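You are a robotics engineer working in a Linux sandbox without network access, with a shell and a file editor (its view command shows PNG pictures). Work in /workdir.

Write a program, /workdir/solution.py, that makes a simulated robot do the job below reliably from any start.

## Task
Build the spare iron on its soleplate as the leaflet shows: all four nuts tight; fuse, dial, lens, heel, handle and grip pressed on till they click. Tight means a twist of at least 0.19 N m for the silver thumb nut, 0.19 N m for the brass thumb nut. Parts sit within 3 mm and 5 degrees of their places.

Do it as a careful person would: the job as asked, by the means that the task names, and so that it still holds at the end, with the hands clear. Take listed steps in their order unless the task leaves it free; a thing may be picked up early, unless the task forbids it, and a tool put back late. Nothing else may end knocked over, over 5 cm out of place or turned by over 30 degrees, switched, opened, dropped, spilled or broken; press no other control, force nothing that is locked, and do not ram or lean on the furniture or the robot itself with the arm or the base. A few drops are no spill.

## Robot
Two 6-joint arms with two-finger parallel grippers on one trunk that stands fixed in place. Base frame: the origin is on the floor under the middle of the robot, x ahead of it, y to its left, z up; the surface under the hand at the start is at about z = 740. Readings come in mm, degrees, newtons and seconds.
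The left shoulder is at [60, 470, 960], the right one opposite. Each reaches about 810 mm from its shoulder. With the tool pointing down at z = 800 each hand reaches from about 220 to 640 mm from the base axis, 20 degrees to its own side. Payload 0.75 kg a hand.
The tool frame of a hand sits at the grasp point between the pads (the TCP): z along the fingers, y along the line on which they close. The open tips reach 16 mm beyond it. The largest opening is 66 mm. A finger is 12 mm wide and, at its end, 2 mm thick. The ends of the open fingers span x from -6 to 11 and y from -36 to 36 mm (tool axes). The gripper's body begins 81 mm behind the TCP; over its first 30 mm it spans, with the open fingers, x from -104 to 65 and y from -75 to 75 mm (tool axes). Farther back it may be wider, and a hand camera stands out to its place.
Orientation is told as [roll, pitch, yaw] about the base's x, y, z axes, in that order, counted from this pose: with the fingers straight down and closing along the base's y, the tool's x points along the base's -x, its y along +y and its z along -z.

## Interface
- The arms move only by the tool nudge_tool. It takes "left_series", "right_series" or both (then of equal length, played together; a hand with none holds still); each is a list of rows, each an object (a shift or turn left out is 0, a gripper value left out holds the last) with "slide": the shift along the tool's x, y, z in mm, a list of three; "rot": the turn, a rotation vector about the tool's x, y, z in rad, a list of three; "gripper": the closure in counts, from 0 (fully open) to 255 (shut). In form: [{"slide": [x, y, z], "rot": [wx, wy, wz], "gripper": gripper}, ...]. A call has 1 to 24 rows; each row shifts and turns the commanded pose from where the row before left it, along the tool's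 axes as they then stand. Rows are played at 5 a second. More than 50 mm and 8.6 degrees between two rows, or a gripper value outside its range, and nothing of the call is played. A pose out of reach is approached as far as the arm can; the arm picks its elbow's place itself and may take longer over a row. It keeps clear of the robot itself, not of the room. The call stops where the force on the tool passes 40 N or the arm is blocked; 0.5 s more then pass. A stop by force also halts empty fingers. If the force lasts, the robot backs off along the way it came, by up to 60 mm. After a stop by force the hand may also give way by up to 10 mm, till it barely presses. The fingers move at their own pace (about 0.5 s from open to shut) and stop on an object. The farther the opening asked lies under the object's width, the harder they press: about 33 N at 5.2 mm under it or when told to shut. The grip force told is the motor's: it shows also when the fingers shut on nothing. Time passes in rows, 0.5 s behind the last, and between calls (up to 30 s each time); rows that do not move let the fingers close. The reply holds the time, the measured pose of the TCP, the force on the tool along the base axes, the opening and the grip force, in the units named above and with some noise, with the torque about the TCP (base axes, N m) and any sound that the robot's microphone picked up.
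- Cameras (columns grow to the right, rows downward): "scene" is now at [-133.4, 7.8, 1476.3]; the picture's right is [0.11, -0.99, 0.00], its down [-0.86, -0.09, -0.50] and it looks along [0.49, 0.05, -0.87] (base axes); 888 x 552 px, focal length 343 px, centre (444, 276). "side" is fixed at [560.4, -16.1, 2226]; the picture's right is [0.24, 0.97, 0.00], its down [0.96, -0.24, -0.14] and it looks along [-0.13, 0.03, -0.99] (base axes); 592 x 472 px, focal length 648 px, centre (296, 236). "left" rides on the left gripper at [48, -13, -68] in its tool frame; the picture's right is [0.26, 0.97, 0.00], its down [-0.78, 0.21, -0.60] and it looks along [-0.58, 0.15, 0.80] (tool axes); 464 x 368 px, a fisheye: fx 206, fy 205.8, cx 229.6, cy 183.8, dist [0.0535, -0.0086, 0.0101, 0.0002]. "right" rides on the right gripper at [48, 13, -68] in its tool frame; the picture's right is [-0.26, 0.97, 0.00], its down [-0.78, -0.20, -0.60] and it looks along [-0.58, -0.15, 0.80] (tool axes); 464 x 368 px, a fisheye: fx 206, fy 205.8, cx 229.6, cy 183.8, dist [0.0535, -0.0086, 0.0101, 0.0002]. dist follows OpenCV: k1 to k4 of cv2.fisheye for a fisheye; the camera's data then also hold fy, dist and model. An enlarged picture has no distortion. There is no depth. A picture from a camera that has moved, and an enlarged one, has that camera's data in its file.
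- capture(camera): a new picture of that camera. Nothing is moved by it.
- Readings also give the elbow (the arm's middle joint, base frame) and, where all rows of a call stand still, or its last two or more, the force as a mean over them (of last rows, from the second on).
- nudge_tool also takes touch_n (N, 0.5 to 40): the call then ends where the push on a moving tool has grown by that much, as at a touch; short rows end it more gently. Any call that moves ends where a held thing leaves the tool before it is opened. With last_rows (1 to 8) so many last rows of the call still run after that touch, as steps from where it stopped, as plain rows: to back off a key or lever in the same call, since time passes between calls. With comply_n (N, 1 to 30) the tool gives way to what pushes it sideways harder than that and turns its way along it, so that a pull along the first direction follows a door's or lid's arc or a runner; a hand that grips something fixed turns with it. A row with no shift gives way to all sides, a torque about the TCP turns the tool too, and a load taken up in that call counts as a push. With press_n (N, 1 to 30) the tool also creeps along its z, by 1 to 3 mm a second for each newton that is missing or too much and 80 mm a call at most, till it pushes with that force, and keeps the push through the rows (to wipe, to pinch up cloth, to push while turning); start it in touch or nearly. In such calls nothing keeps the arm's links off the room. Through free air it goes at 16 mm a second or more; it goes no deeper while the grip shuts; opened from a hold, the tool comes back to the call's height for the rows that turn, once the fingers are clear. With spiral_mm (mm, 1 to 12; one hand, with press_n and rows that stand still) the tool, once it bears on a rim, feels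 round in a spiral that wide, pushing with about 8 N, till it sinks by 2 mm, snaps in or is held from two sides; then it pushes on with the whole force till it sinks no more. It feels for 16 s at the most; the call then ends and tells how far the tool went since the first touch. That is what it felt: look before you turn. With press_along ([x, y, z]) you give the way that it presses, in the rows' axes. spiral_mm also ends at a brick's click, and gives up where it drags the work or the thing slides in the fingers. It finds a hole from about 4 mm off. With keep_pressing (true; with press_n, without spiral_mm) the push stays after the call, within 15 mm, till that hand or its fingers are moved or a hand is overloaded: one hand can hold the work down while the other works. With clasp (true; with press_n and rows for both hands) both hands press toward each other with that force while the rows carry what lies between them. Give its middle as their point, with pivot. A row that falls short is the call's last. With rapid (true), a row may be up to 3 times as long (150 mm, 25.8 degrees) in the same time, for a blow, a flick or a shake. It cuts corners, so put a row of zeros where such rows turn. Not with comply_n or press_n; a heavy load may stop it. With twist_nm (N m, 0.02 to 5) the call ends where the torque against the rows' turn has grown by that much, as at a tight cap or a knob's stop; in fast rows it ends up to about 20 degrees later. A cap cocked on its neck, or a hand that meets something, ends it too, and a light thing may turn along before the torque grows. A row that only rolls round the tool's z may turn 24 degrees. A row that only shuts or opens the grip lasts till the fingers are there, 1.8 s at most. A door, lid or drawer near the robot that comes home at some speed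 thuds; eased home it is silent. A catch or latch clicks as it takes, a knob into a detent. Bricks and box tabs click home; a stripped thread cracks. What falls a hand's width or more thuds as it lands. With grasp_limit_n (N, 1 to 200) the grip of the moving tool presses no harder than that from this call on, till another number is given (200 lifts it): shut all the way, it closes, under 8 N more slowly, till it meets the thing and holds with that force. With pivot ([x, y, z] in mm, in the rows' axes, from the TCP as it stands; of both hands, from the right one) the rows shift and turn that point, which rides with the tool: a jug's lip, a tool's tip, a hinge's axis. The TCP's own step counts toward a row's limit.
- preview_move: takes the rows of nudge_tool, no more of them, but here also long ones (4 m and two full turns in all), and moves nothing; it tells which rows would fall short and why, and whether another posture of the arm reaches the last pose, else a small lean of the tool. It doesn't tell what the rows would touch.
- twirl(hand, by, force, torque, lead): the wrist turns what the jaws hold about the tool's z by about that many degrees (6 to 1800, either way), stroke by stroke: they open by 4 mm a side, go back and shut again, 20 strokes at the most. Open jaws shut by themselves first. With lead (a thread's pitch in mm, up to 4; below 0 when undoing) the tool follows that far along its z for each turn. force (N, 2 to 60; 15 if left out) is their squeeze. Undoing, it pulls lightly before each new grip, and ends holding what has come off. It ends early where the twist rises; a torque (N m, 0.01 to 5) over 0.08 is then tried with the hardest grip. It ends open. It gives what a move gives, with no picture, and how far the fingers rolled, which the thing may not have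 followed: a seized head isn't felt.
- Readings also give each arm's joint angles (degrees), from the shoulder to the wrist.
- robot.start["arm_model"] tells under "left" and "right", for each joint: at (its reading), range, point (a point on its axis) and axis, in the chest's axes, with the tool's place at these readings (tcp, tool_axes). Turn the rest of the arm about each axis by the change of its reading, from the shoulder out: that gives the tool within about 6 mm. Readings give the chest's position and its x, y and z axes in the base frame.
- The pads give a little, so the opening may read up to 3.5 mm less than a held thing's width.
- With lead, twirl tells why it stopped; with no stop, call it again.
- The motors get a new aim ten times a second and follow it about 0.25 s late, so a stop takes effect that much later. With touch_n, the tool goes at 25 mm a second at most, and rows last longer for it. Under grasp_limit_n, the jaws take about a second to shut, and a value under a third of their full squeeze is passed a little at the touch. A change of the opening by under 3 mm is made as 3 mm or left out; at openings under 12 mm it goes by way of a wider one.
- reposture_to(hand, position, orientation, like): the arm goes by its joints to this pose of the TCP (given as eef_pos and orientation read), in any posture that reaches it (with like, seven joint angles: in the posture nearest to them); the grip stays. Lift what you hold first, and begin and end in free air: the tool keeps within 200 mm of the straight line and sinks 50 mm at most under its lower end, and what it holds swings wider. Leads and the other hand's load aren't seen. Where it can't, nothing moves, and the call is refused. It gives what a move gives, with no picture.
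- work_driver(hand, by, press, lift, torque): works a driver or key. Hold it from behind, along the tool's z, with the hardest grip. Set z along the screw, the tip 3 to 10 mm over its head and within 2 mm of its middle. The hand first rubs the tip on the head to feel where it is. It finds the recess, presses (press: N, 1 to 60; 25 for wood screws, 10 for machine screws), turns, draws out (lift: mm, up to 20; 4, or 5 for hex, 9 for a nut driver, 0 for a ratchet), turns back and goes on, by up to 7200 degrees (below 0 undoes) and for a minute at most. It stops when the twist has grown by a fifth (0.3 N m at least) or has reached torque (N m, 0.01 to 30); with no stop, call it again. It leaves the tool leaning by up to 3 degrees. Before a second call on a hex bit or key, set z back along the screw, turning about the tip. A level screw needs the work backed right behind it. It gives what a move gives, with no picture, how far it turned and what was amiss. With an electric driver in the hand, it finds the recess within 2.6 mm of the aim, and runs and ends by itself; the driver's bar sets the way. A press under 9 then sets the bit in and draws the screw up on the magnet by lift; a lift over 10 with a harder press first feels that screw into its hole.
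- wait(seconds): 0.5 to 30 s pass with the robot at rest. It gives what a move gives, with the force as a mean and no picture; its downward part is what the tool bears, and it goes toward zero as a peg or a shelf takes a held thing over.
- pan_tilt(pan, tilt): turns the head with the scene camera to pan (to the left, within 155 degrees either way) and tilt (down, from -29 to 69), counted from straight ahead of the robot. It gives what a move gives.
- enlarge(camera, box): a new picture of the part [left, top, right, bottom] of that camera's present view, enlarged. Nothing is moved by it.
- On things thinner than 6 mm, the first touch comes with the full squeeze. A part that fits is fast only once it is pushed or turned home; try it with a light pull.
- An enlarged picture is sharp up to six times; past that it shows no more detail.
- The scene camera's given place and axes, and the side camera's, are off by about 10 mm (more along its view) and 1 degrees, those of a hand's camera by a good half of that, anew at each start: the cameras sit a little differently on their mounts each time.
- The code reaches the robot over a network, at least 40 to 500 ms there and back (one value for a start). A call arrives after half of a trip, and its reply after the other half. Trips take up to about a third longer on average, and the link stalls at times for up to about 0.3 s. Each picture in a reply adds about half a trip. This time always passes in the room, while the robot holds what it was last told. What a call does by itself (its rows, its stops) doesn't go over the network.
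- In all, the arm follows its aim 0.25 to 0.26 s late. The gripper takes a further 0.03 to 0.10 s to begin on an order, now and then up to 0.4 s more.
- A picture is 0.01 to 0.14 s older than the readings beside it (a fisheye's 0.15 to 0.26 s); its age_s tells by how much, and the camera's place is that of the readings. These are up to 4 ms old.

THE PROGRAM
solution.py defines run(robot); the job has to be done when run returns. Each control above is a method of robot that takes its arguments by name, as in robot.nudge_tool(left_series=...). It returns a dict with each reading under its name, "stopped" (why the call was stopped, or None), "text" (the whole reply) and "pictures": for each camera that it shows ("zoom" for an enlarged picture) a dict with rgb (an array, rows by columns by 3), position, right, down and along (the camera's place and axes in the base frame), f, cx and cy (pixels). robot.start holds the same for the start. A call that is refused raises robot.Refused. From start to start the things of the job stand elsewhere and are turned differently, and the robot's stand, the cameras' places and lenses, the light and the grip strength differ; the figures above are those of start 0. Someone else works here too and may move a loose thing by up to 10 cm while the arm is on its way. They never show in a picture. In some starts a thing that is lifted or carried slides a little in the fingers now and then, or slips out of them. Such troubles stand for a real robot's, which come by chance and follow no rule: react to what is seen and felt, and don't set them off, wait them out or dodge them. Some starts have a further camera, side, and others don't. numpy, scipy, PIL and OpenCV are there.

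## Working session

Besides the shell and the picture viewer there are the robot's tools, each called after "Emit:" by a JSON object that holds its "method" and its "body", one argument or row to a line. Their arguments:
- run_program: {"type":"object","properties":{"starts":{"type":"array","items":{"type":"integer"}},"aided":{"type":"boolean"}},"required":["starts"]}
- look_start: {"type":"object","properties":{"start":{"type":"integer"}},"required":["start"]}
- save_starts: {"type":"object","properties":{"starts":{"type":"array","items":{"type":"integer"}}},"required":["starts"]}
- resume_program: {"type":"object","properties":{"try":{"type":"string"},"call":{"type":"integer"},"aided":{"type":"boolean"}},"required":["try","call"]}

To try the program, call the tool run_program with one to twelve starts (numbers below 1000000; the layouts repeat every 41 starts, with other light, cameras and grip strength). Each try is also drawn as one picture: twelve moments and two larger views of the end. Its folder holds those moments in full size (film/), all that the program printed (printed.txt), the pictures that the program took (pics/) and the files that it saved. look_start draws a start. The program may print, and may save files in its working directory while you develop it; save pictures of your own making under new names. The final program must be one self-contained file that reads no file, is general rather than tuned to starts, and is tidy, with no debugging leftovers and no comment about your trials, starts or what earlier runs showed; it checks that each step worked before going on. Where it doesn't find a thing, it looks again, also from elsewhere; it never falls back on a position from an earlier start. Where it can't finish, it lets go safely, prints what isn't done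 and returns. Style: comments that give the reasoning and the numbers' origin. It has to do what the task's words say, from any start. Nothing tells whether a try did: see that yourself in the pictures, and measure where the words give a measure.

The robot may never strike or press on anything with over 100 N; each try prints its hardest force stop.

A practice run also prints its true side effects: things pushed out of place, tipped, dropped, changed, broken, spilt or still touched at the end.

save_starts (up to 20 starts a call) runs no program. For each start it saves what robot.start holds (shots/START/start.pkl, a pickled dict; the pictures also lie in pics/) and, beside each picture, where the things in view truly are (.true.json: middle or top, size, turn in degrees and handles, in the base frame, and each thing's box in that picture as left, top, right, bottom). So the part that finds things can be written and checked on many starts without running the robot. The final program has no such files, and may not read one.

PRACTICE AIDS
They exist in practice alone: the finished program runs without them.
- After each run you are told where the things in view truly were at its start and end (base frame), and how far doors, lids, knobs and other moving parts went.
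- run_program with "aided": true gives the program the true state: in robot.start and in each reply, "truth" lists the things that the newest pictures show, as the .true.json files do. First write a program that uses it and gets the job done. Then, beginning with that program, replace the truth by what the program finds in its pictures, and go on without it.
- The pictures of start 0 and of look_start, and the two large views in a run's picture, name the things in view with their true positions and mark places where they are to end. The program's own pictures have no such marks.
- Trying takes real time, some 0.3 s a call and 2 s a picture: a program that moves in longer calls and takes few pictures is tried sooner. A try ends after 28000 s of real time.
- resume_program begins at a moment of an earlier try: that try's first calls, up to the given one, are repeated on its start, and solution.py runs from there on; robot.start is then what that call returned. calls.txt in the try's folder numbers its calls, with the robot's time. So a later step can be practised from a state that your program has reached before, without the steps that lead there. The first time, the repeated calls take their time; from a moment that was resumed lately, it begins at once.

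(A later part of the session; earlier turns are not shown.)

Emit:
{"method": "run_program", "body": {
  "starts": [52,11,134,48],
  "aided": true
}}

```text
start 52: the program ran to its end; ended at 186 s after 97 calls; force stops 0; side effects: none; picture: runs/031_start52/film.png
truly, at the start (base frame, mm): brown heating element middle [452.0, 249.0, 758.0], turned -90.0 degrees; white insulating plate middle [540.0, 249.0, 758.0], turned -90.0 degrees; black pressure plate middle [697.0, 288.0, 757.0], turned 7.0 degrees; white spacer middle [366.0, 387.0, 748.0], turned 91.0 degrees; white spacer middle [494.0, 33.0, 747.0], turned 2.0 degrees; blue thermostat middle [703.0, 166.0, 760.0], turned -107.0 degrees; white terminal block middle [575.0, 65.0, 758.0], turned 131.0 degrees; teal skirt middle [606.0, -385.0, 760.0], turned -90.0 degrees; cream hood middle [470.0, -382.0, 767.0], turned -90.0 degrees; silver thumb nut middle [324.0, 186.0, 745.0], turned 77.0 degrees; silver thumb nut middle [367.0, 94.0, 753.0], turned -89.0 degrees; red fuse middle [595.0, 290.0, 755.0], turned 158.0 degrees; brass thumb nut middle [358.0, -446.0, 753.0], turned -10.0 degrees; brass thumb nut middle [371.0, -544.0, 753.0], turned -90.0 degrees; heat dial middle [486.0, -532.0, 754.0], turned 10.0 degrees; orange lamp lens middle [412.0, -518.0, 754.0], turned -75.0 degrees
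truly, at the end (base frame, mm): brown heating element middle [452.0, 249.0, 758.0], turned -90.0 degrees; white insulating plate middle [540.0, 249.0, 758.0], turned -90.0 degrees; black pressure plate middle [697.0, 288.0, 757.0], turned 7.0 degrees; white spacer middle [366.0, 387.0, 748.0], turned 91.0 degrees; white spacer middle [494.0, 33.0, 747.0], turned 2.0 degrees; blue thermostat middle [703.0, 166.0, 760.0], turned -107.0 degrees; white terminal block middle [575.0, 65.0, 758.0], turned 131.0 degrees; teal skirt middle [606.0, -385.0, 760.0], turned -90.0 degrees; cream hood middle [470.0, -382.0, 767.0], turned -90.0 degrees; silver thumb nut middle [324.0, 186.0, 745.0], turned 77.0 degrees; silver thumb nut middle [367.0, 94.0, 753.0], turned -89.0 degrees; red fuse middle [595.0, 290.0, 755.0], turned 158.0 degrees; brass thumb nut middle [358.0, -446.0, 753.0], turned -10.0 degrees; brass thumb nut middle [371.0, -544.0, 753.0], turned -90.0 degrees; heat dial middle [486.0, -532.0, 754.0], turned 10.0 degrees; orange lamp lens middle [412.0, -518.0, 754.0], turned -75.0 degrees
heel in hold 55 t 163.4
 cpu 19 mem 338

start 11: the program ran to its end; ended at 149 s after 90 calls; force stops 0; side effects: none; picture: runs/031_start11/film.png
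truly, at the start (base frame, mm): brown heating element middle [452.0, 249.0, 758.0], turned -90.0 degrees; white insulating plate middle [540.0, 249.0, 758.0], turned -90.0 degrees; black pressure plate middle [697.0, 288.0, 757.0], turned 7.0 degrees; white spacer middle [366.0, 387.0, 748.0], turned 91.0 degrees; white spacer middle [494.0, 33.0, 747.0], turned 2.0 degrees; blue thermostat middle [703.0, 166.0, 760.0], turned -107.0 degrees; white terminal block middle [575.0, 65.0, 758.0], turned 131.0 degrees; teal skirt middle [606.0, -385.0, 760.0], turned -90.0 degrees; cream hood middle [470.0, -382.0, 767.0], turned -90.0 degrees; silver thumb nut middle [324.0, 186.0, 745.0], turned 77.0 degrees; silver thumb nut middle [367.0, 94.0, 753.0], turned -89.0 degrees; red fuse middle [595.0, 290.0, 755.0], turned 158.0 degrees; brass thumb nut middle [358.0, -446.0, 753.0], turned -10.0 degrees; brass thumb nut middle [371.0, -544.0, 753.0], turned -90.0 degrees; heat dial middle [486.0, -532.0, 754.0], turned 10.0 degrees; orange lamp lens middle [412.0, -518.0, 754.0], turned -75.0 degrees
truly, at the end (base frame, mm): brown heating element middle [452.0, 249.0, 758.0], turned -90.0 degrees; white insulating plate middle [540.0, 249.0, 758.0], turned -90.0 degrees; black pressure plate middle [697.0, 288.0, 757.0], turned 7.0 degrees; white spacer middle [366.0, 387.0, 748.0], turned 91.0 degrees; white spacer middle [494.0, 33.0, 747.0], turned 2.0 degrees; blue thermostat middle [703.0, 166.0, 760.0], turned -107.0 degrees; white terminal block middle [575.0, 65.0, 758.0], turned 131.0 degrees; teal skirt middle [606.0, -385.0, 760.0], turned -90.0 degrees; cream hood middle [470.0, -382.0, 767.0], turned -90.0 degrees; silver thumb nut middle [324.0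, 186.0, 745.0], turned 77.0 degrees; silver thumb nut middle [367.0, 94.0, 753.0], turned -89.0 degrees; red fuse middle [595.0, 290.0, 755.0], turned 158.0 degrees; brass thumb nut middle [358.0, -446.0, 753.0], turned -10.0 degrees; brass thumb nut middle [371.0, -544.0, 753.0], turned -90.0 degrees; heat dial middle [486.0, -532.0, 754.0], turned 10.0 degrees; orange lamp lens middle [412.0, -518.0, 754.0], turned -75.0 degrees
heel in hold 55 t 118.5
 cpu 20 mem 338

start 134: the program ran to its end; ended at 166 s after 95 calls; force stops 0; side effects: none; picture: runs/031_start134/film.png
truly, at the start (base frame, mm): brown heating element middle [452.0, 249.0, 758.0], turned -90.0 degrees; white insulating plate middle [540.0, 249.0, 758.0], turned -90.0 degrees; black pressure plate middle [697.0, 288.0, 757.0], turned 7.0 degrees; white spacer middle [366.0, 387.0, 748.0], turned 91.0 degrees; white spacer middle [494.0, 33.0, 747.0], turned 2.0 degrees; blue thermostat middle [703.0, 166.0, 760.0], turned -107.0 degrees; white terminal block middle [575.0, 65.0, 758.0], turned 131.0 degrees; teal skirt middle [606.0, -385.0, 760.0], turned -90.0 degrees; cream hood middle [470.0, -382.0, 767.0], turned -90.0 degrees; silver thumb nut middle [324.0, 186.0, 745.0], turned 77.0 degrees; silver thumb nut middle [367.0, 94.0, 753.0], turned -89.0 degrees; red fuse middle [595.0, 290.0, 755.0], turned 158.0 degrees; brass thumb nut middle [358.0, -446.0, 753.0], turned -10.0 degrees; brass thumb nut middle [371.0, -544.0, 753.0], turned -90.0 degrees; heat dial middle [486.0, -532.0, 754.0], turned 10.0 degrees; orange lamp lens middle [412.0, -518.0, 754.0], turned -75.0 degrees
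truly, at the end (base frame, mm): brown heating element middle [452.0, 249.0, 758.0], turned -90.0 degrees; white insulating plate middle [540.0, 249.0, 758.0], turned -90.0 degrees; black pressure plate middle [697.0, 288.0, 757.0], turned 7.0 degrees; white spacer middle [366.0, 387.0, 748.0], turned 91.0 degrees; white spacer middle [494.0, 33.0, 747.0], turned 2.0 degrees; blue thermostat middle [703.0, 166.0, 760.0], turned -107.0 degrees; white terminal block middle [575.0, 65.0, 758.0], turned 131.0 degrees; teal skirt middle [606.0, -385.0, 760.0], turned -90.0 degrees; cream hood middle [470.0, -382.0, 767.0], turned -90.0 degrees; silver thumb nut middle [324.0, 186.0, 745.0], turned 77.0 degrees; silver thumb nut middle [367.0, 94.0, 753.0], turned -89.0 degrees; red fuse middle [595.0, 290.0, 755.0], turned 158.0 degrees; brass thumb nut middle [358.0, -446.0, 753.0], turned -10.0 degrees; brass thumb nut middle [371.0, -544.0, 753.0], turned -90.0 degrees; heat dial middle [486.0, -532.0, 754.0], turned 10.0 degrees; orange lamp lens middle [412.0, -518.0, 754.0], turned -75.0 degrees
heel in hold 55 t 148.6
 cpu 21 mem 337

start 48: the program ran to its end; ended at 153 s after 94 calls; force stops 0; side effects: none; picture: runs/031_start48/film.png
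truly, at the start (base frame, mm): brown heating element middle [389.0, 505.0, 758.0], turned -87.0 degrees; white insulating plate middle [477.0, 511.0, 758.0], turned -87.0 degrees; black pressure plate middle [532.0, 537.0, 761.0], turned 99.0 degrees; white spacer middle [329.0, 396.0, 756.0], turned 101.0 degrees; white spacer middle [311.0, 310.0, 756.0], turned -81.0 degrees; blue thermostat middle [633.0, 513.0, 760.0], turned -177.0 degrees; white terminal block middle [568.0, 347.0, 758.0], turned -87.0 degrees; teal skirt middle [557.0, -125.0, 760.0], turned -90.0 degrees; cream hood middle [421.0, -123.0, 767.0], turned -90.0 degrees; silver thumb nut middle [399.0, 398.0, 753.0], turned 76.0 degrees; silver thumb nut middle [382.0, 336.0, 753.0], turned -87.0 degrees; red fuse middle [560.0, 396.0, 755.0], turned -132.0 degrees; brass thumb nut middle [322.0, -227.0, 753.0], turned -90.0 degrees; brass thumb nut middle [308.0, -284.0, 753.0], turned -14.0 degrees; heat dial middle [464.0, -297.0, 754.0], turned -1.0 degrees; orange lamp lens middle [417.0, -303.0, 754.0], turned -72.0 degrees
truly, at the end (base frame, mm): brown heating element middle [389.0, 505.0, 758.0], turned -87.0 degrees; white insulating plate middle [477.0, 511.0, 758.0], turned -87.0 degrees; black pressure plate middle [532.0, 537.0, 761.0], turned 99.0 degrees; white spacer middle [329.0, 396.0, 756.0], turned 101.0 degrees; white spacer middle [311.0, 310.0, 756.0], turned -81.0 degrees; blue thermostat middle [633.0, 513.0, 760.0], turned -177.0 degrees; white terminal block middle [568.0, 347.0, 758.0], turned -87.0 degrees; teal skirt middle [557.0, -125.0, 760.0], turned -90.0 degrees; cream hood middle [421.0, -123.0, 767.0], turned -90.0 degrees; silver thumb nut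 middle [399.0, 398.0, 753.0], turned 76.0 degrees; silver thumb nut middle [382.0, 336.0, 753.0], turned -87.0 degrees; red fuse middle [560.0, 396.0, 755.0], turned -132.0 degrees; brass thumb nut middle [322.0, -227.0, 753.0], turned -90.0 degrees; brass thumb nut middle [308.0, -284.0, 753.0], turned -14.0 degrees; heat dial middle [464.0, -297.0, 754.0], turned -1.0 degrees; orange lamp lens middle [417.0, -303.0, 754.0], turned -72.0 degrees
heel in hold 44 t 125.9
 cpu 21 mem 341
```

```bash
cd /workdir && export OMP_NUM_THREADS=1 OPENBLAS_NUM_THREADS=1 && (python3 dev/dry.py $(seq 0 2 39) > dev/dryA.txt 2>&1 & python3 dev/dry.py $(seq 1 2 39) > dev/dryB.txt 2>&1; wait); sort -n dev/dryA.txt dev/dryB.txt | cut -c1-260
```

```text
0 jig [480.  39.] 1665s 679 calls cpu 12: silver l180/0; silver l125/20; brass  l180/0; brass  r125/34; heel x2 c2.6 g44 g51 P0/0/0
load 0 min gap [25.55 33.8  35.4  77.01] median gap [ 38.92  95.15 258.  ] rows [17. 33.] jerk [2.66 4.62 9.25]
load 0 min gap [28.7  33.2  35.15 80.61] median gap [ 39.46  95.7  260.59] rows [17. 33.] jerk [2.67 4.6  9.62]
load 1 min gap [15.68 18.49 20.67 22.95] median gap [23.01 24.56 34.06] rows [17.  32.5] jerk [2.55 4.06 7.3 ]
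load 1 min gap [15.72 19.44 20.9  22.98] median gap [23.01 24.79 34.21] rows [17. 33.] jerk [2.57 4.07 6.4 ]
1 jig [480.  89.] 1742s 727 calls cpu 14: pressu x2; silver l180/0; silver l180/0; skirt x2; hood x2; brass  l180/0; brass  l180/0; heel x2 g44 g42 P0/0/0
2 jig [530. -11.] 1881s 756 calls cpu 12: pressu x2 c6.8; silver l115/27; silver r125/34; termin x2; brass  l125/34; brass  r125/34; heel x2 c2.6 g46 g47 P0/20/0
3 jig [480.  39.] 1676s 682 calls cpu 11: silver l180/0; silver l125/20; brass  l180/0; brass  r125/34; heel x2 g84 g45 P0/0/0
4 jig [529. 140.] 1769s 740 calls cpu 16: pressu c3.0; silver l180/0; silver l180/0; skirt x2; hood x2; brass  x2 l180/0; brass  l175/10; heel x2 g47 g45 P0/0/0; dial x2
5 jig [480.  39.] 1650s 662 calls cpu 20: silver l180/0; silver l125/20; brass  l180/0; brass  r125/34; heel x2 c2.4 g44 g44 P0/0/0; lens FAIL(['t1520 TROUBLE lens no hand can get at the lens'])
6 jig [480.  89.] 1694s 703 calls cpu 13: silver l180/0; silver l180/0; skirt x2; hood x2; brass  l180/0; brass  l180/0; heel x2 g44 g47 P0/0/0
7 jig [479. 142.] 1726s 717 calls cpu 15: insula c3.4; silver l180/0; silver l180/0; skirt x2; brass  x2 l180/0; brass  l180/0; heel x2 g104 g44 P0/0/0; dial x2
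8 jig [480. -61.] 1785s 711 calls cpu 12: pressu x2; silver l120/34; silver r180/0; brass  r135/27; brass  r180/0; heel x2 c2.3 g44 g49 P0/20/0
9 jig [530. -11.] 1838s 740 calls cpu 13: pressu c6.5; silver l115/27; silver r125/34; fuse x2; brass  l125/34; brass  r125/34; heel x2 c2.6 g46 g47 P0/20/0
10 jig [530. -11.] 1834s 726 calls cpu 12: pressu c7.0; silver l115/27; silver r125/34; brass  l125/34; brass  r125/34; heel x2 c2.9 g46 g47 P0/20/0
11 jig [ 530. -111.] 1943s 794 calls cpu 18: elemen x2; insula x2; pressu x2; silver r125/20; silver r180/0; termin c3.9; thermo x2; spacer x2; fuse x2; brass  r140/34; brass  r180/0; heel x2 c2.8 g106 g55 P1/20/0; grip c3.5
12 jig [480.  39.] 1679s 682 calls cpu 12: pressu c2.6; silver l180/0; silver l125/20; brass  l180/0; brass  r125/34; heel x2 g89 g44 P0/0/0
13 jig [480.  39.] 1676s 684 calls cpu 12: silver l180/0; silver l125/20; brass  l180/0; brass  r125/34; heel x2 c2.6 g44 g51 P0/0/0
14 jig [530. -11.] 1845s 738 calls cpu 13: pressu x2 c6.6; silver l115/27; silver r125/34; thermo c4.0; brass  l125/34; brass  r125/34; heel x2 c2.6 g46 g47 P0/20/0
15 jig [530.  89.] 1901s 795 calls cpu 17: silver l180/0; silver l120/20; skirt x2; hood x2; brass  x2 l180/0; brass  l130/27; heel x2 g49 g47 P0/0/0; dial x2; handle x2
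16 jig [480.  39.] 1694s 687 calls cpu 12: silver l180/0; silver l125/20; brass  l180/0; brass  r125/34; heel x2 g103 g44 P0/0/0
17 jig [480.  89.] 1732s 711 calls cpu 13: silver l180/0; silver l180/0; skirt x2; hood x2; brass  l180/0; brass  l180/0; heel x2 g44 g47 P0/0/0
18 jig [530.  39.] 1946s 811 calls cpu 13: pressu x2 c2.6; silver l155/20; silver l65/27; skirt x2; hood x2; brass  l150/20; brass  r90/34; heel x2 g46 g46 P0/10/0; handle c2.2
19 jig [480. -61.] 1785s 714 calls cpu 13: pressu x2; silver l120/34; silver r180/0; brass  r135/27; brass  r180/0; heel x2 c2.3 g44 g49 P0/20/0
20 jig [530.  39.] 1947s 813 calls cpu 14: pressu c3.9; silver l155/20; silver l65/27; skirt x2; hood x2; brass  l150/20; brass  r90/34; heel x2 g46 g46 P0/10/0; handle x2
21 jig [530. -11.] 1837s 735 calls cpu 12: pressu x2 c6.6; silver l115/27; silver r125/34; brass  l125/34; brass  r125/34; heel x2 c2.6 g46 g47 P0/20/0
22 jig [530. -11.] 1914s 764 calls cpu 16: pressu x2 c6.7; silver l115/27; silver r125/34; brass  l125/34; brass  r125/34; heel x2 g85 g48 P0/20/0; lens x2
23 jig [530.  39.] 1882s 771 calls cpu 11: pressu c5.2; silver l155/20; silver l65/27; skirt x2; hood c3.0; brass  l150/20; brass  r90/34; heel x2 g46 g46 P0/10/0; handle c2.2
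24 jig [530. -11.] 1893s 759 calls cpu 15: pressu c6.5; silver l115/27; silver r125/34; termin x2; brass  l125/34; brass  r125/34; heel x2 c2.9 g46 g47 P0/20/0; lens x2
25 jig [530. -11.] 1880s 745 calls cpu 12: pressu x2 c7.1; silver l115/27; silver r125/34; brass  l125/34; brass  r125/34; heel x2 c2.6 g46 g47 P0/20/0
26 jig [530. -11.] 1916s 775 calls cpu 13: pressu x2 c6.8; silver l115/27; silver r125/34; termin x2; skirt x2; brass  l125/34; brass  r125/34; heel x2 c2.5 g46 g47 P0/20/0
27 jig [480. 139.] 1733s 721 calls cpu 15: pressu c2.7; silver l180/0; silver l180/0; skirt x2; brass  x2 l180/0; brass  l180/0; heel x2 g44 g47 P0/0/0; lens c3.1; dial x2
28 jig [530. -11.] 1823s 721 calls cpu 10: pressu c6.2; silver l115/27; silver r125/34; brass  l125/34; brass  r125/34; heel x2 c2.5 g46 g47 P0/20/0
29 jig [480. -11.] 1817s 725 calls cpu 15: pressu x2; silver l160/20; silver r160/10; brass  l155/20; brass  r160/20; heel x2 g46 g47 P0/10/0; lens x2
30 jig [479.  93.] 1763s 731 calls cpu 14: silver l180/0; silver l180/0; termin x2; skirt x2; hood x2; brass  l180/0; brass  l180/0; heel x2 g44 g47 P0/0/0; handle c2.8
31 jig [480.  39.] 1733s 706 calls cpu 12: pressu x2; silver l180/0; silver l125/20; brass  l180/0; brass  r125/34; heel x2 c2.4 g44 g44 P0/0/0; lens c2.6
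32 jig [480. 139.] 1686s 702 calls cpu 16: silver l180/0; silver l180/0; skirt x2; brass  x2 l180/0; brass  l180/0; heel x2 g44 g47 P0/0/0; lens c6.0; dial c2.6
33 jig [530. -11.] 1900s 755 calls cpu 16: pressu c7.0; silver l125/35; silver r125/34; fuse x2; brass  l125/34; brass  r125/34; heel x2 c2.6 g46 g47 P0/20/0; lens x2
34 jig [480.  39.] 1689s 686 calls cpu 12: silver l180/0; silver l125/20; brass  l180/0; brass  r125/34; heel x2 g102 g44 P0/0/0
35 jig [580.  89.] 1978s 822 calls cpu 15: pressu c4.6; silver l145/27; silver l70/27; skirt x2; hood x2; brass  x2 l145/27; brass  l100/35; heel x2 g49 g47 P0/10/0; dial x2; handle c3.2
36 jig [480. -11.] 1708s 686 calls cpu 12: pressu c2.4; silver l160/20; silver r160/10; brass  l155/20; brass  r160/20; heel x2 g37 g45 P0/10/0
37 jig [530. -11.] 1916s 762 calls cpu 15: pressu x2 c6.6; silver l115/27; silver r125/34; termin x2; fuse c4.1; brass  l125/34; brass  r125/34; heel x2 c2.9 g46 g47 P0/20/0
38 jig [480. -62.] 1804s 721 calls cpu 12: pressu x2; silver l120/34; silver r180/0; brass  r135/27; brass  r180/0; heel x2 g42 g49 P0/20/0; lens c2.5
39 jig [530. -11.] 1947s 780 calls cpu 16: pressu x2 c6.6; silver l115/27; silver r125/34; termin x2; brass  l125/34; brass  r125/34; heel x2 c2.9 g46 g47 P0/20/0; lens x2
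```

```bash
cd /workdir && cat src/10_geom.py src/20_models.py src/25_parts.py
```

```text
"""Builds the spare iron on its soleplate, step by step as the leaflet shows.

Lengths are in mm, angles in radians unless a name or comment says degrees. A pose is a 4 x 4 matrix.
"""
import functools
import itertools
import math
import re

import cv2
import numpy as np
from scipy.spatial.transform import Rotation

cv2.setNumThreads(1)
rad = math.radians
UP = np.array([0.0, 0.0, 1.0])


# ---------------------------------------------------------------------------------------------------------------------
# Poses and meshes
# ---------------------------------------------------------------------------------------------------------------------

def unit(v):
    v = np.asarray(v, float)
    return v / np.maximum(np.linalg.norm(v, axis=-1, keepdims=True), 1e-12)


def pose(rotation=None, at=(0, 0, 0)):
    T = np.eye(4)
    if rotation is not None:
        T[:3, :3] = rotation
    T[:3, 3] = at
    return T


def shift(x, y=None, z=None):
    return pose(at=x if y is None else (x, y, z))


def rotation_of(vector):
    return cv2.Rodrigues(np.asarray(vector, float))[0]


def vector_of(rotation):
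    return Rotation.from_matrix(rotation[:3, :3]).as_rotvec()


def turn(vector, about=(0, 0, 0)):
    """The turn by a rotation vector about a point."""
    R = rotation_of(vector)
    return pose(R, about - R @ about)


def rot_x(a):
    return turn((a, 0, 0))


def rot_y(a):
    return turn((0, a, 0))


def rot_z(a):
    return turn((0, 0, a))


def inv(T):
    return pose(T[:3, :3].T, -T[:3, :3].T @ T[:3, 3])


def apply(T, points):
    return np.asarray(points, float) @ T[:3, :3].T + T[:3, 3]


def six(T):
    """A small pose as its shift and rotation vector."""
    return np.concatenate([T[:3, 3], vector_of(T)])


def from_six(x):
    return pose(rotation_of(x[3:]), x[:3])


def lever(offset):
    """Carries a small (shift, turn) from one point of a rigid body to another, offset from it."""
    A = np.eye(6)
    A[:3, 3:] = np.cross(np.eye(3), offset).T
    return A


def angle_between(a, b):
    return math.acos(float(np.clip(unit(a) @ unit(b), -1, 1)))


def wrap(a):
    return (a + math.pi) % (2 * math.pi) - math.pi


def blend(A, B, t):
    """The pose a fraction t of the way from A to B."""
    return pose(A[:3, :3] @ rotation_of(t * vector_of(A[:3, :3].T @ B[:3, :3])), A[:3, 3] + t * (B[:3, 3] - A[:3, 3]))


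class Shape:
    """A mesh. Each edge knows the normals of its two faces, so that outlines and creases can be told in any view."""

    def __init__(self, triangles, ends, normals, sharp, paints=None):
        self.triangles, self.ends, self.normals, self.sharp = triangles, ends, normals, sharp
        self.paints = np.zeros((len(ends), 5)) if paints is None else paints
        self.points = np.unique(ends.reshape(-1, 3).round(3), axis=0)
        self.middle = (self.points.min(0) + self.points.max(0)) / 2
        self.radius = np.linalg.norm(self.points - self.middle, axis=1).max()
        self.clouds = {}

    def __add__(self, other):
        return Shape(*(np.concatenate([getattr(self, k), getattr(other, k)])
                       for k in ("triangles", "ends", "normals", "sharp", "paints")))

    def moved(self, T):
        return Shape(apply(T, self.triangles), apply(T, self.ends), self.normals @ T[:3, :3].T, self.sharp, self.paints)

    def cloud(self, spacing):
        """Points all over the surface, about that far apart."""
        if spacing not in self.clouds:
            points = [self.points]
            for a, b, c in self.triangles:
                n, m = (math.ceil(length / spacing * 1.5) + 1 for length in (
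                    max(np.linalg.norm(b - a), np.linalg.norm(c - a)), np.linalg.norm(c - b)))
                points.append((a + np.linspace(0, 1, n)[:, None, None] * (np.linspace(b, c, m) - a)).reshape(-1, 3))
            points = np.vstack(points)
            cells = np.rint(points / spacing).astype(np.int64) @ [1 << 40, 1 << 20, 1]
            self.clouds[spacing] = points[np.unique(cells, return_index=True)[1]].astype(np.float32)
        return self.clouds[spacing]

    def painted(self, paint):
        return Shape(self.triangles, self.ends, self.normals, self.sharp, np.tile(paint, (len(self.ends), 1)))


def loft(*rings, tube=False, crease=35):
    """A solid skinned over rings of points (anticlockwise, from the bottom up). A tube's last ring joins its first."""
    rings = np.array(rings, float)
    count, n = rings.shape[:2]
    points = rings.reshape(-1, 3)
    faces = [[k * n + i, k * n + (i + 1) % n, (k + 1) % count * n + (i + 1) % n, (k + 1) % count * n + i]
             for k in range(count if tube else count - 1) for i in range(n)]
    if not tube:
        faces += [list(range(n))[::-1], list(range((count - 1) * n, count * n))]
    triangles, sides = [], {}
    for face in faces:
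        fan = np.array([[face[0], b, c] for b, c in zip(face[1:], face[2:])])
        corners = points[fan]
        normal = unit(np.cross(corners[:, 1] - corners[:, 0], corners[:, 2] - corners[:, 0]).sum(0))
        triangles.append(corners)
        for a, b in zip(face, face[1:] + face[:1]):
            sides.setdefault((min(a, b), max(a, b)), []).append(normal)
    normals = np.array(list(sides.values()))
    sharp = (normals[:, 0] * normals[:, 1]).sum(1) < math.cos(rad(crease))
    return Shape(np.concatenate(triangles), points[np.array(list(sides))], normals, sharp)


def ring(outline, z):
    outline = np.asarray(outline, float)
    return np.column_stack([outline, np.broadcast_to(z, len(outline))])


def circle(r, x=0.0, y=0.0, n=24):
    a = np.arange(n) * 2 * math.pi / n
    r = r * (1 + 3.3 / n ** 2)  # puts the polygon's mean radius, not its corners, on the circle
    return np.column_stack([x + r * np.cos(a), y + r * np.sin(a)])


def rectangle(x0, x1, y0, y1):
    return np.array([[x0, y0], [x1, y0], [x1, y1], [x0, y1]], float)


def mirrored(half):
    """A whole outline from its (x, half width) pairs."""
    return np.vstack([np.multiply(half, (1, -1)), np.array(half, float)[::-1]])


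def hull(rear, tip, half_widths, n=15):
    """The iron's boat-shaped outline, through half widths at even steps from its rear to its tip."""
    t = np.linspace(0, 1, n)
    x = rear + (tip - rear) * t
    w = np.polyval(np.polyfit(np.linspace(0, 1, len(half_widths)), half_widths, len(half_widths) - 1), t)
    return mirrored(np.column_stack([x, w]))


def prism(outline, z0, z1):
    return loft(ring(outline, z0), ring(outline, z1))


def box(x0, x1, y0, y1, z0, z1):
    return prism(rectangle(x0, x1, y0, y1), z0, z1)


def lathe(profile, x=0.0, y=0.0, n=24, **kind):
    """A solid of revolution from (radius, height) pairs."""
    return loft(*(ring(circle(r, x, y, n), z) for r, z in profile), **kind)


def peg(r, z0, z1, x=0.0, y=0.0, chamfer=0.9):
    return lathe([(r, z0), (r, z1 - 1.8 * chamfer), (r - chamfer, z1)], x, y, 10)


def mark(outline, z, facing=1):
    """A line drawn on a level face, such as the rim of a hole."""
    points = ring(outline, z)
    ends = np.stack([points, np.roll(points, -1, 0)], 1)
    return Shape(np.zeros((0, 3, 3)), ends, np.broadcast_to(UP * facing, ends.shape), np.ones(len(ends), bool))


def rims(r, z, *places, facing=1):
    """The rims of round holes or spots at (x, y) places."""
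    first, *others = (mark(circle(r, x, y, 16 if r > 1.5 else 8), z, facing) for x, y in places)
    return sum(others, first)


# ---------------------------------------------------------------------------------------------------------------------
# The bench, the parts and the hand. Sizes were measured by fitting these shapes to enlarged pictures.
# ---------------------------------------------------------------------------------------------------------------------

# A paint is its chroma (see chroma()), how far that may stray, and its darkest and brightest grey level.
BLACK = (0.0, 0.0, 0.15, 0, 75)
STEEL = (0.0, 0.0, 0.07, 25, 255)
WOOD = (0.18, -0.28, 0.07, 35, 255)
SLATE = (-0.085, 0.125, 0.05, 20, 170)
GRAPHITE = (-0.03, 0.06, 0.07, 0, 130)
CHARCOAL = (-0.01, 0.08, 0.12, 0, 90)
WHITE = (0.0, 0.0, 0.13, 35, 255)
SILVER = (-0.01, 0.02, 0.13, 30, 255)
CREAM = (0.055, -0.135, 0.1, 35, 255)
BROWN = (0.45, -0.4, 0.13, 20, 255)
BRASS = (0.33, -0.72, 0.2, 25, 255)
ORANGE = (0.9, -0.55, 0.25, 25, 255)
RED = (1.5, -0.05, 0.35, 15, 255)
BLUE = (-0.3, 0.85, 0.3, 10, 255)
TEAL = (-1.05, 0.03, 0.35, 10, 255)

# The bench's axes: the origin lies on the table under the jig's middle, x points to the iron's nose, z up.
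TABLE_Z = 740.0
BOARD_TOP, SOLE_TOP = 8.0, 25.8
STUDS = (-50.0, 30.0)
STUD_TOP = 84.2
STUD = [(3.9, SOLE_TOP), (3.9, 48.8), (2.85, 50.3), (2.85, 82.7), (1.75, STUD_TOP)]
PIN = [(2.35, SOLE_TOP), (2.35, 33.2), (1.35, 35.2)]
# The boards' and the jig's edges are rounded, and seem to lie 0.4 mm inside them.
JIG = (prism(rectangle(-128.5, 126.8, -79.55, 79.55), 0.7, 13.5).painted(SLATE)
       + prism(hull(-112.9, 120.8, (59.3, 64.3, 59.15, 39.55, 1.3)), 13.5, 19.1).painted(GRAPHITE))
SOLE = (prism(hull(-99.9, 98.1, (47.3, 51.25, 47.25, 31.7, 1.3)), 19.1, 19.8)
        + prism(hull(-94.3, 88.5, (41.8, 45.55, 41.85, 27.75, 0.7)), 19.8, SOLE_TOP)
        + lathe(STUD, STUDS[0], 0, 12) + lathe(STUD, STUDS[1], 0, 12)
        + lathe(PIN, -82, -18, 8) + lathe(PIN, -82, 18, 8)).painted(STEEL)
BOARDS = (box(-455.4, -156.1, -184.9, 144.8, 0.7, 7.65).painted(WOOD), box(154.3, 453.6, -184.9, 144.8, 0.7, 7.65).painted(WOOD))
STAND = JIG + SOLE
BENCH = STAND + BOARDS[0] + BOARDS[1]
# What stands on the boards: rails for the grip and the plates, and the heel's post; pegs for the spacers and the heel.
RAILS = [box(x - 4, x + 4, y - half, y + half, 8, 16) for x in (-390.7, -325.3)
         for y, half in ((-155.5, 16), (-78.5, 23.5), (9, 23.5), (96, 23.5))]
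RACKS = sum(RAILS[1:], RAILS[0]).painted(WOOD), box(403.5, 429.5, 72, 107, 8, 56.2).painted(WOOD)
HEEL_POST = np.array([419.2, 89.4, 56.2])
PEGS = peg(2.7, 8, 16, -250.5, -35) + peg(2.7, 8, 16, -190.5, -35), peg(3.5, 56.2, 63, *HEEL_POST[:2])
TABLE = (-600, 600, -232, 313)
# Behind the table's free part stand trays of cloths, and between them an A3 leaflet leans back by 30 degrees.
TRAYS = box(-700, 700, 313, 345, 0, 70) + box(-700, 700, 345, 480, 0, 150)
LEAFLET = (box(-210, 210, 0, 297, -3, 0) + mark(rectangle(-202, 202, 9, 262), 0)).moved(shift(0, 0, 2) @ rot_x(rad(60))).painted(WHITE)

TIP = np.array([3.5, 0.0, 16.0])  # the middle of the fingertips' edges, in the tool's axes
OPEN = 66.0


def finger(way):
    """The finger on one side of the shut hand: a tapered blade, the roll on the camera's side and the slide's block."""
    def span(inner, outer):
        return sorted((way * inner, way * outer))

    blade = loft(*(ring(rectangle(-1.7 - 0.355 * back, 8.4 + 0.19 * back, *span(0.1 * back, thick)), TIP[2] - back)
                   for back, thick in ((71.7, 25), (51, 22.7), (26, 12), (0, 1.1))), crease=60)
    roll = prism(circle(9.6, 16.8, 50.1, 16), *span(6.3, 25)).moved(rot_x(rad(-90)))
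    return (blade + roll + prism(rectangle(-18.7, 18.7, *span(6.8, 25)), -76, -55.7)).painted(BLACK)


FINGERS = finger(1), finger(-1)


def fingers(width):
    return FINGERS[0].moved(shift(0, width / 2, 0)) + FINGERS[1].moved(shift(0, -width / 2, 0))


def boat(rear, tip, half_width):
    return hull(rear, tip, np.array([0.922, 1, 0.921, 0.615, 0.02]) * half_width)


def plate(thickness):
    holes = (STUDS[0], 0), (STUDS[1], 0)
    return (prism(hull(-67, 69.8, (27.9, 28.3, 27.2, 20.3, 1.2)), 0, thickness)
            + rims(4.6, thickness, *holes) + rims(4.6, 0, *holes, facing=-1))


def bored(radius, height, bore):
    return lathe([(radius, 0), (radius, height)]) + rims(bore, height, (0, 0)) + rims(bore, 0, (0, 0), facing=-1)


def arch(x, half_width, height):
    """A section of the grip: half of a superellipse."""
    a = np.linspace(0, math.pi, 13)
    return np.column_stack([x + 0 * a, half_width * np.sign(np.cos(a)) * abs(np.cos(a)) ** 0.7, height * abs(np.sin(a)) ** 0.7])


# The outline that the handle's bar and the grip share, as x, half width and the grip's height.
BAR = np.array([(-103.1, 12, 10.2), (-99.2, 17.1, 12), (-60, 17.5, 12), (-40, 16.3, 12), (-22.7, 15.4, 12), (10, 16.4, 12),
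                (34.8, 16.4, 12), (43.4, 12.1, 10.1), (49, 4, 5.7)])
POCKET = rectangle(-26.5, 6.5, -19.3, 19.3), rectangle(-23.5, 3.5, -16.6, 16.6)
RIDGE = hull(-99.7, 82.9, (25, 26, 25.8, 24.1, 17.2, 0.5))
LEG = [(18.7, 0), (18.2, 13), (16.2, 20), (14.5, 28), (15.5, 42.6)]
SCREWS = rims(2.8, 9.4, (-7, -9), (-7, 0), (-7, 9)).moved(rot_y(rad(90)))
SHAPES = {
    "element": plate(4).painted(BROWN),
    "insulator": plate(4).painted(WHITE),
    "pressure plate": (plate(8) + loft(ring(POCKET[0], 8), ring(POCKET[0], 13.6), ring(POCKET[1], 13.6),
                                       ring(POCKET[1], 8), tube=True)).painted(CHARCOAL),
    "silver nut": bored(12.35, 11, 4.3).painted(SILVER),
    "terminal block": ((box(-9, 9, -24, 24, 0, 14) + rims(3, 14, (0, -18), (0, 18))
                        + rims(3, 0, (0, -18), (0, 18), facing=-1)).painted(WHITE)
                       + (peg(2, 14, 19.7, 0, -6, 0.8) + peg(2, 14, 19.7, 0, 6, 0.8)
                          + SCREWS + SCREWS.moved(rot_z(math.pi))).painted(BRASS)),
    "thermostat": (box(-12.8, 12.8, -15.9, 15.9, 0, 15.8).painted(BLUE) + prism(circle(5.4, n=12), 15.8, 18).painted(SILVER)
                   + peg(3, 18, 41).painted(BRASS)),
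    "spacer": bored(8, 17, 3.5).painted(WHITE),
    "fuse": (box(-6.85, 6.85, -11.85, 11.85, 0.1, 13.9) + rims(2.5, 0, (0, -6), (0, 6), facing=-1)).painted(RED),
    "skirt": loft(ring(boat(-101.5, 100, 52.2), 0), ring(boat(-101.1, 100.3, 51.7), 12.5), ring(boat(-99.7, 95.9, 50.45), 25),
                  ring(boat(-95.7, 89.1, 46.45), 25), ring(boat(-95.4, 89.8, 46.6), 0), tube=True).painted(TEAL),
    "hood": (loft(ring(boat(-100.7, 95.7, 50), 0), ring(boat(-100, 90.4, 45.2), 8), ring(boat(-99.8, 87, 37), 12.4),
                  ring(boat(-99.6, 82.8, 26), 13.2), crease=50) + prism(RIDGE, 13.2, 29)
             + rims(3.55, 29, (STUDS[0], 0), (STUDS[1], 0)) + rims(4.65, 29, (-10, 0))
             + peg(4, 29, 38, -85.1) + peg(2.5, 29, 35.5, 62.3)).painted(CREAM),
    "brass nut": bored(12.35, 11, 3.3).painted(BRASS),
    "heel": (prism(mirrored([(-47.5, 45.1), (-35.2, 46.7), (15.5, 27.3), (43.3, 20.8), (49.6, 14.7)]), 20, 26.6)
             .moved(rot_y(rad(-90))) + box(-20, 11, -18, 18, 0, 9) + rims(4.5, 9, (0, 0))
             + rims(4.5, 0, (0, 0), facing=-1)).painted(TEAL),
    "lens": (lathe([(7, 0), (7, 8), (5.6, 11.9), (3.2, 13)], n=20, crease=50) + rims(3, 0, (0, 0), facing=-1)).painted(ORANGE),
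    "dial": (lathe([(19.7, 0), (19.7, 12)], n=32) + rims(2, 12, (10.8, 0)) + rims(3.4, 0, (0, 0), facing=-1)
             + rims(1.1, 12, (0, -10.8), (-9.4, 0), (-12.2, 0), (-2.9, 10.8), (0, 10.8), (2.9, 10.8))).painted(CREAM),
    "handle": (prism(mirrored(BAR[:, :2]), 42.6, 50.2) + lathe(LEG, STUDS[0], 0, 16, crease=50) + lathe(LEG, STUDS[1], 0, 16, crease=50)
               + peg(2.9, 50.2, 55.4, -66.1) + peg(2.9, 50.2, 55.4, 18.9)).painted(CREAM),
    "grip": loft(*(arch(*section) for section in BAR), crease=50).painted(TEAL),
}
# Holes, pins and dots (a pose whose z faces out, and a radius) by which to tell poses whose outlines are alike.
SPOTS = {"fuse": [(shift(0, y, 0) @ rot_x(math.pi), 2.5) for y in (-6, 6)],
         "terminal block": [(shift(0, y, 15), 2.5) for y in (-6, 6)],
         "lens": [(rot_x(math.pi), 3)],
         "grip": [(shift(x, 0, 0) @ rot_x(math.pi), 3.3) for x in (-66.1, 18.9)],
         "dial": [(shift(x, y, 12), 1.1) for x, y in ((0, -10.8), (-9.4, 0), (-12.2, 0), (-2.9, 10.8), (0, 10.8), (2.9, 10.8))]}
```

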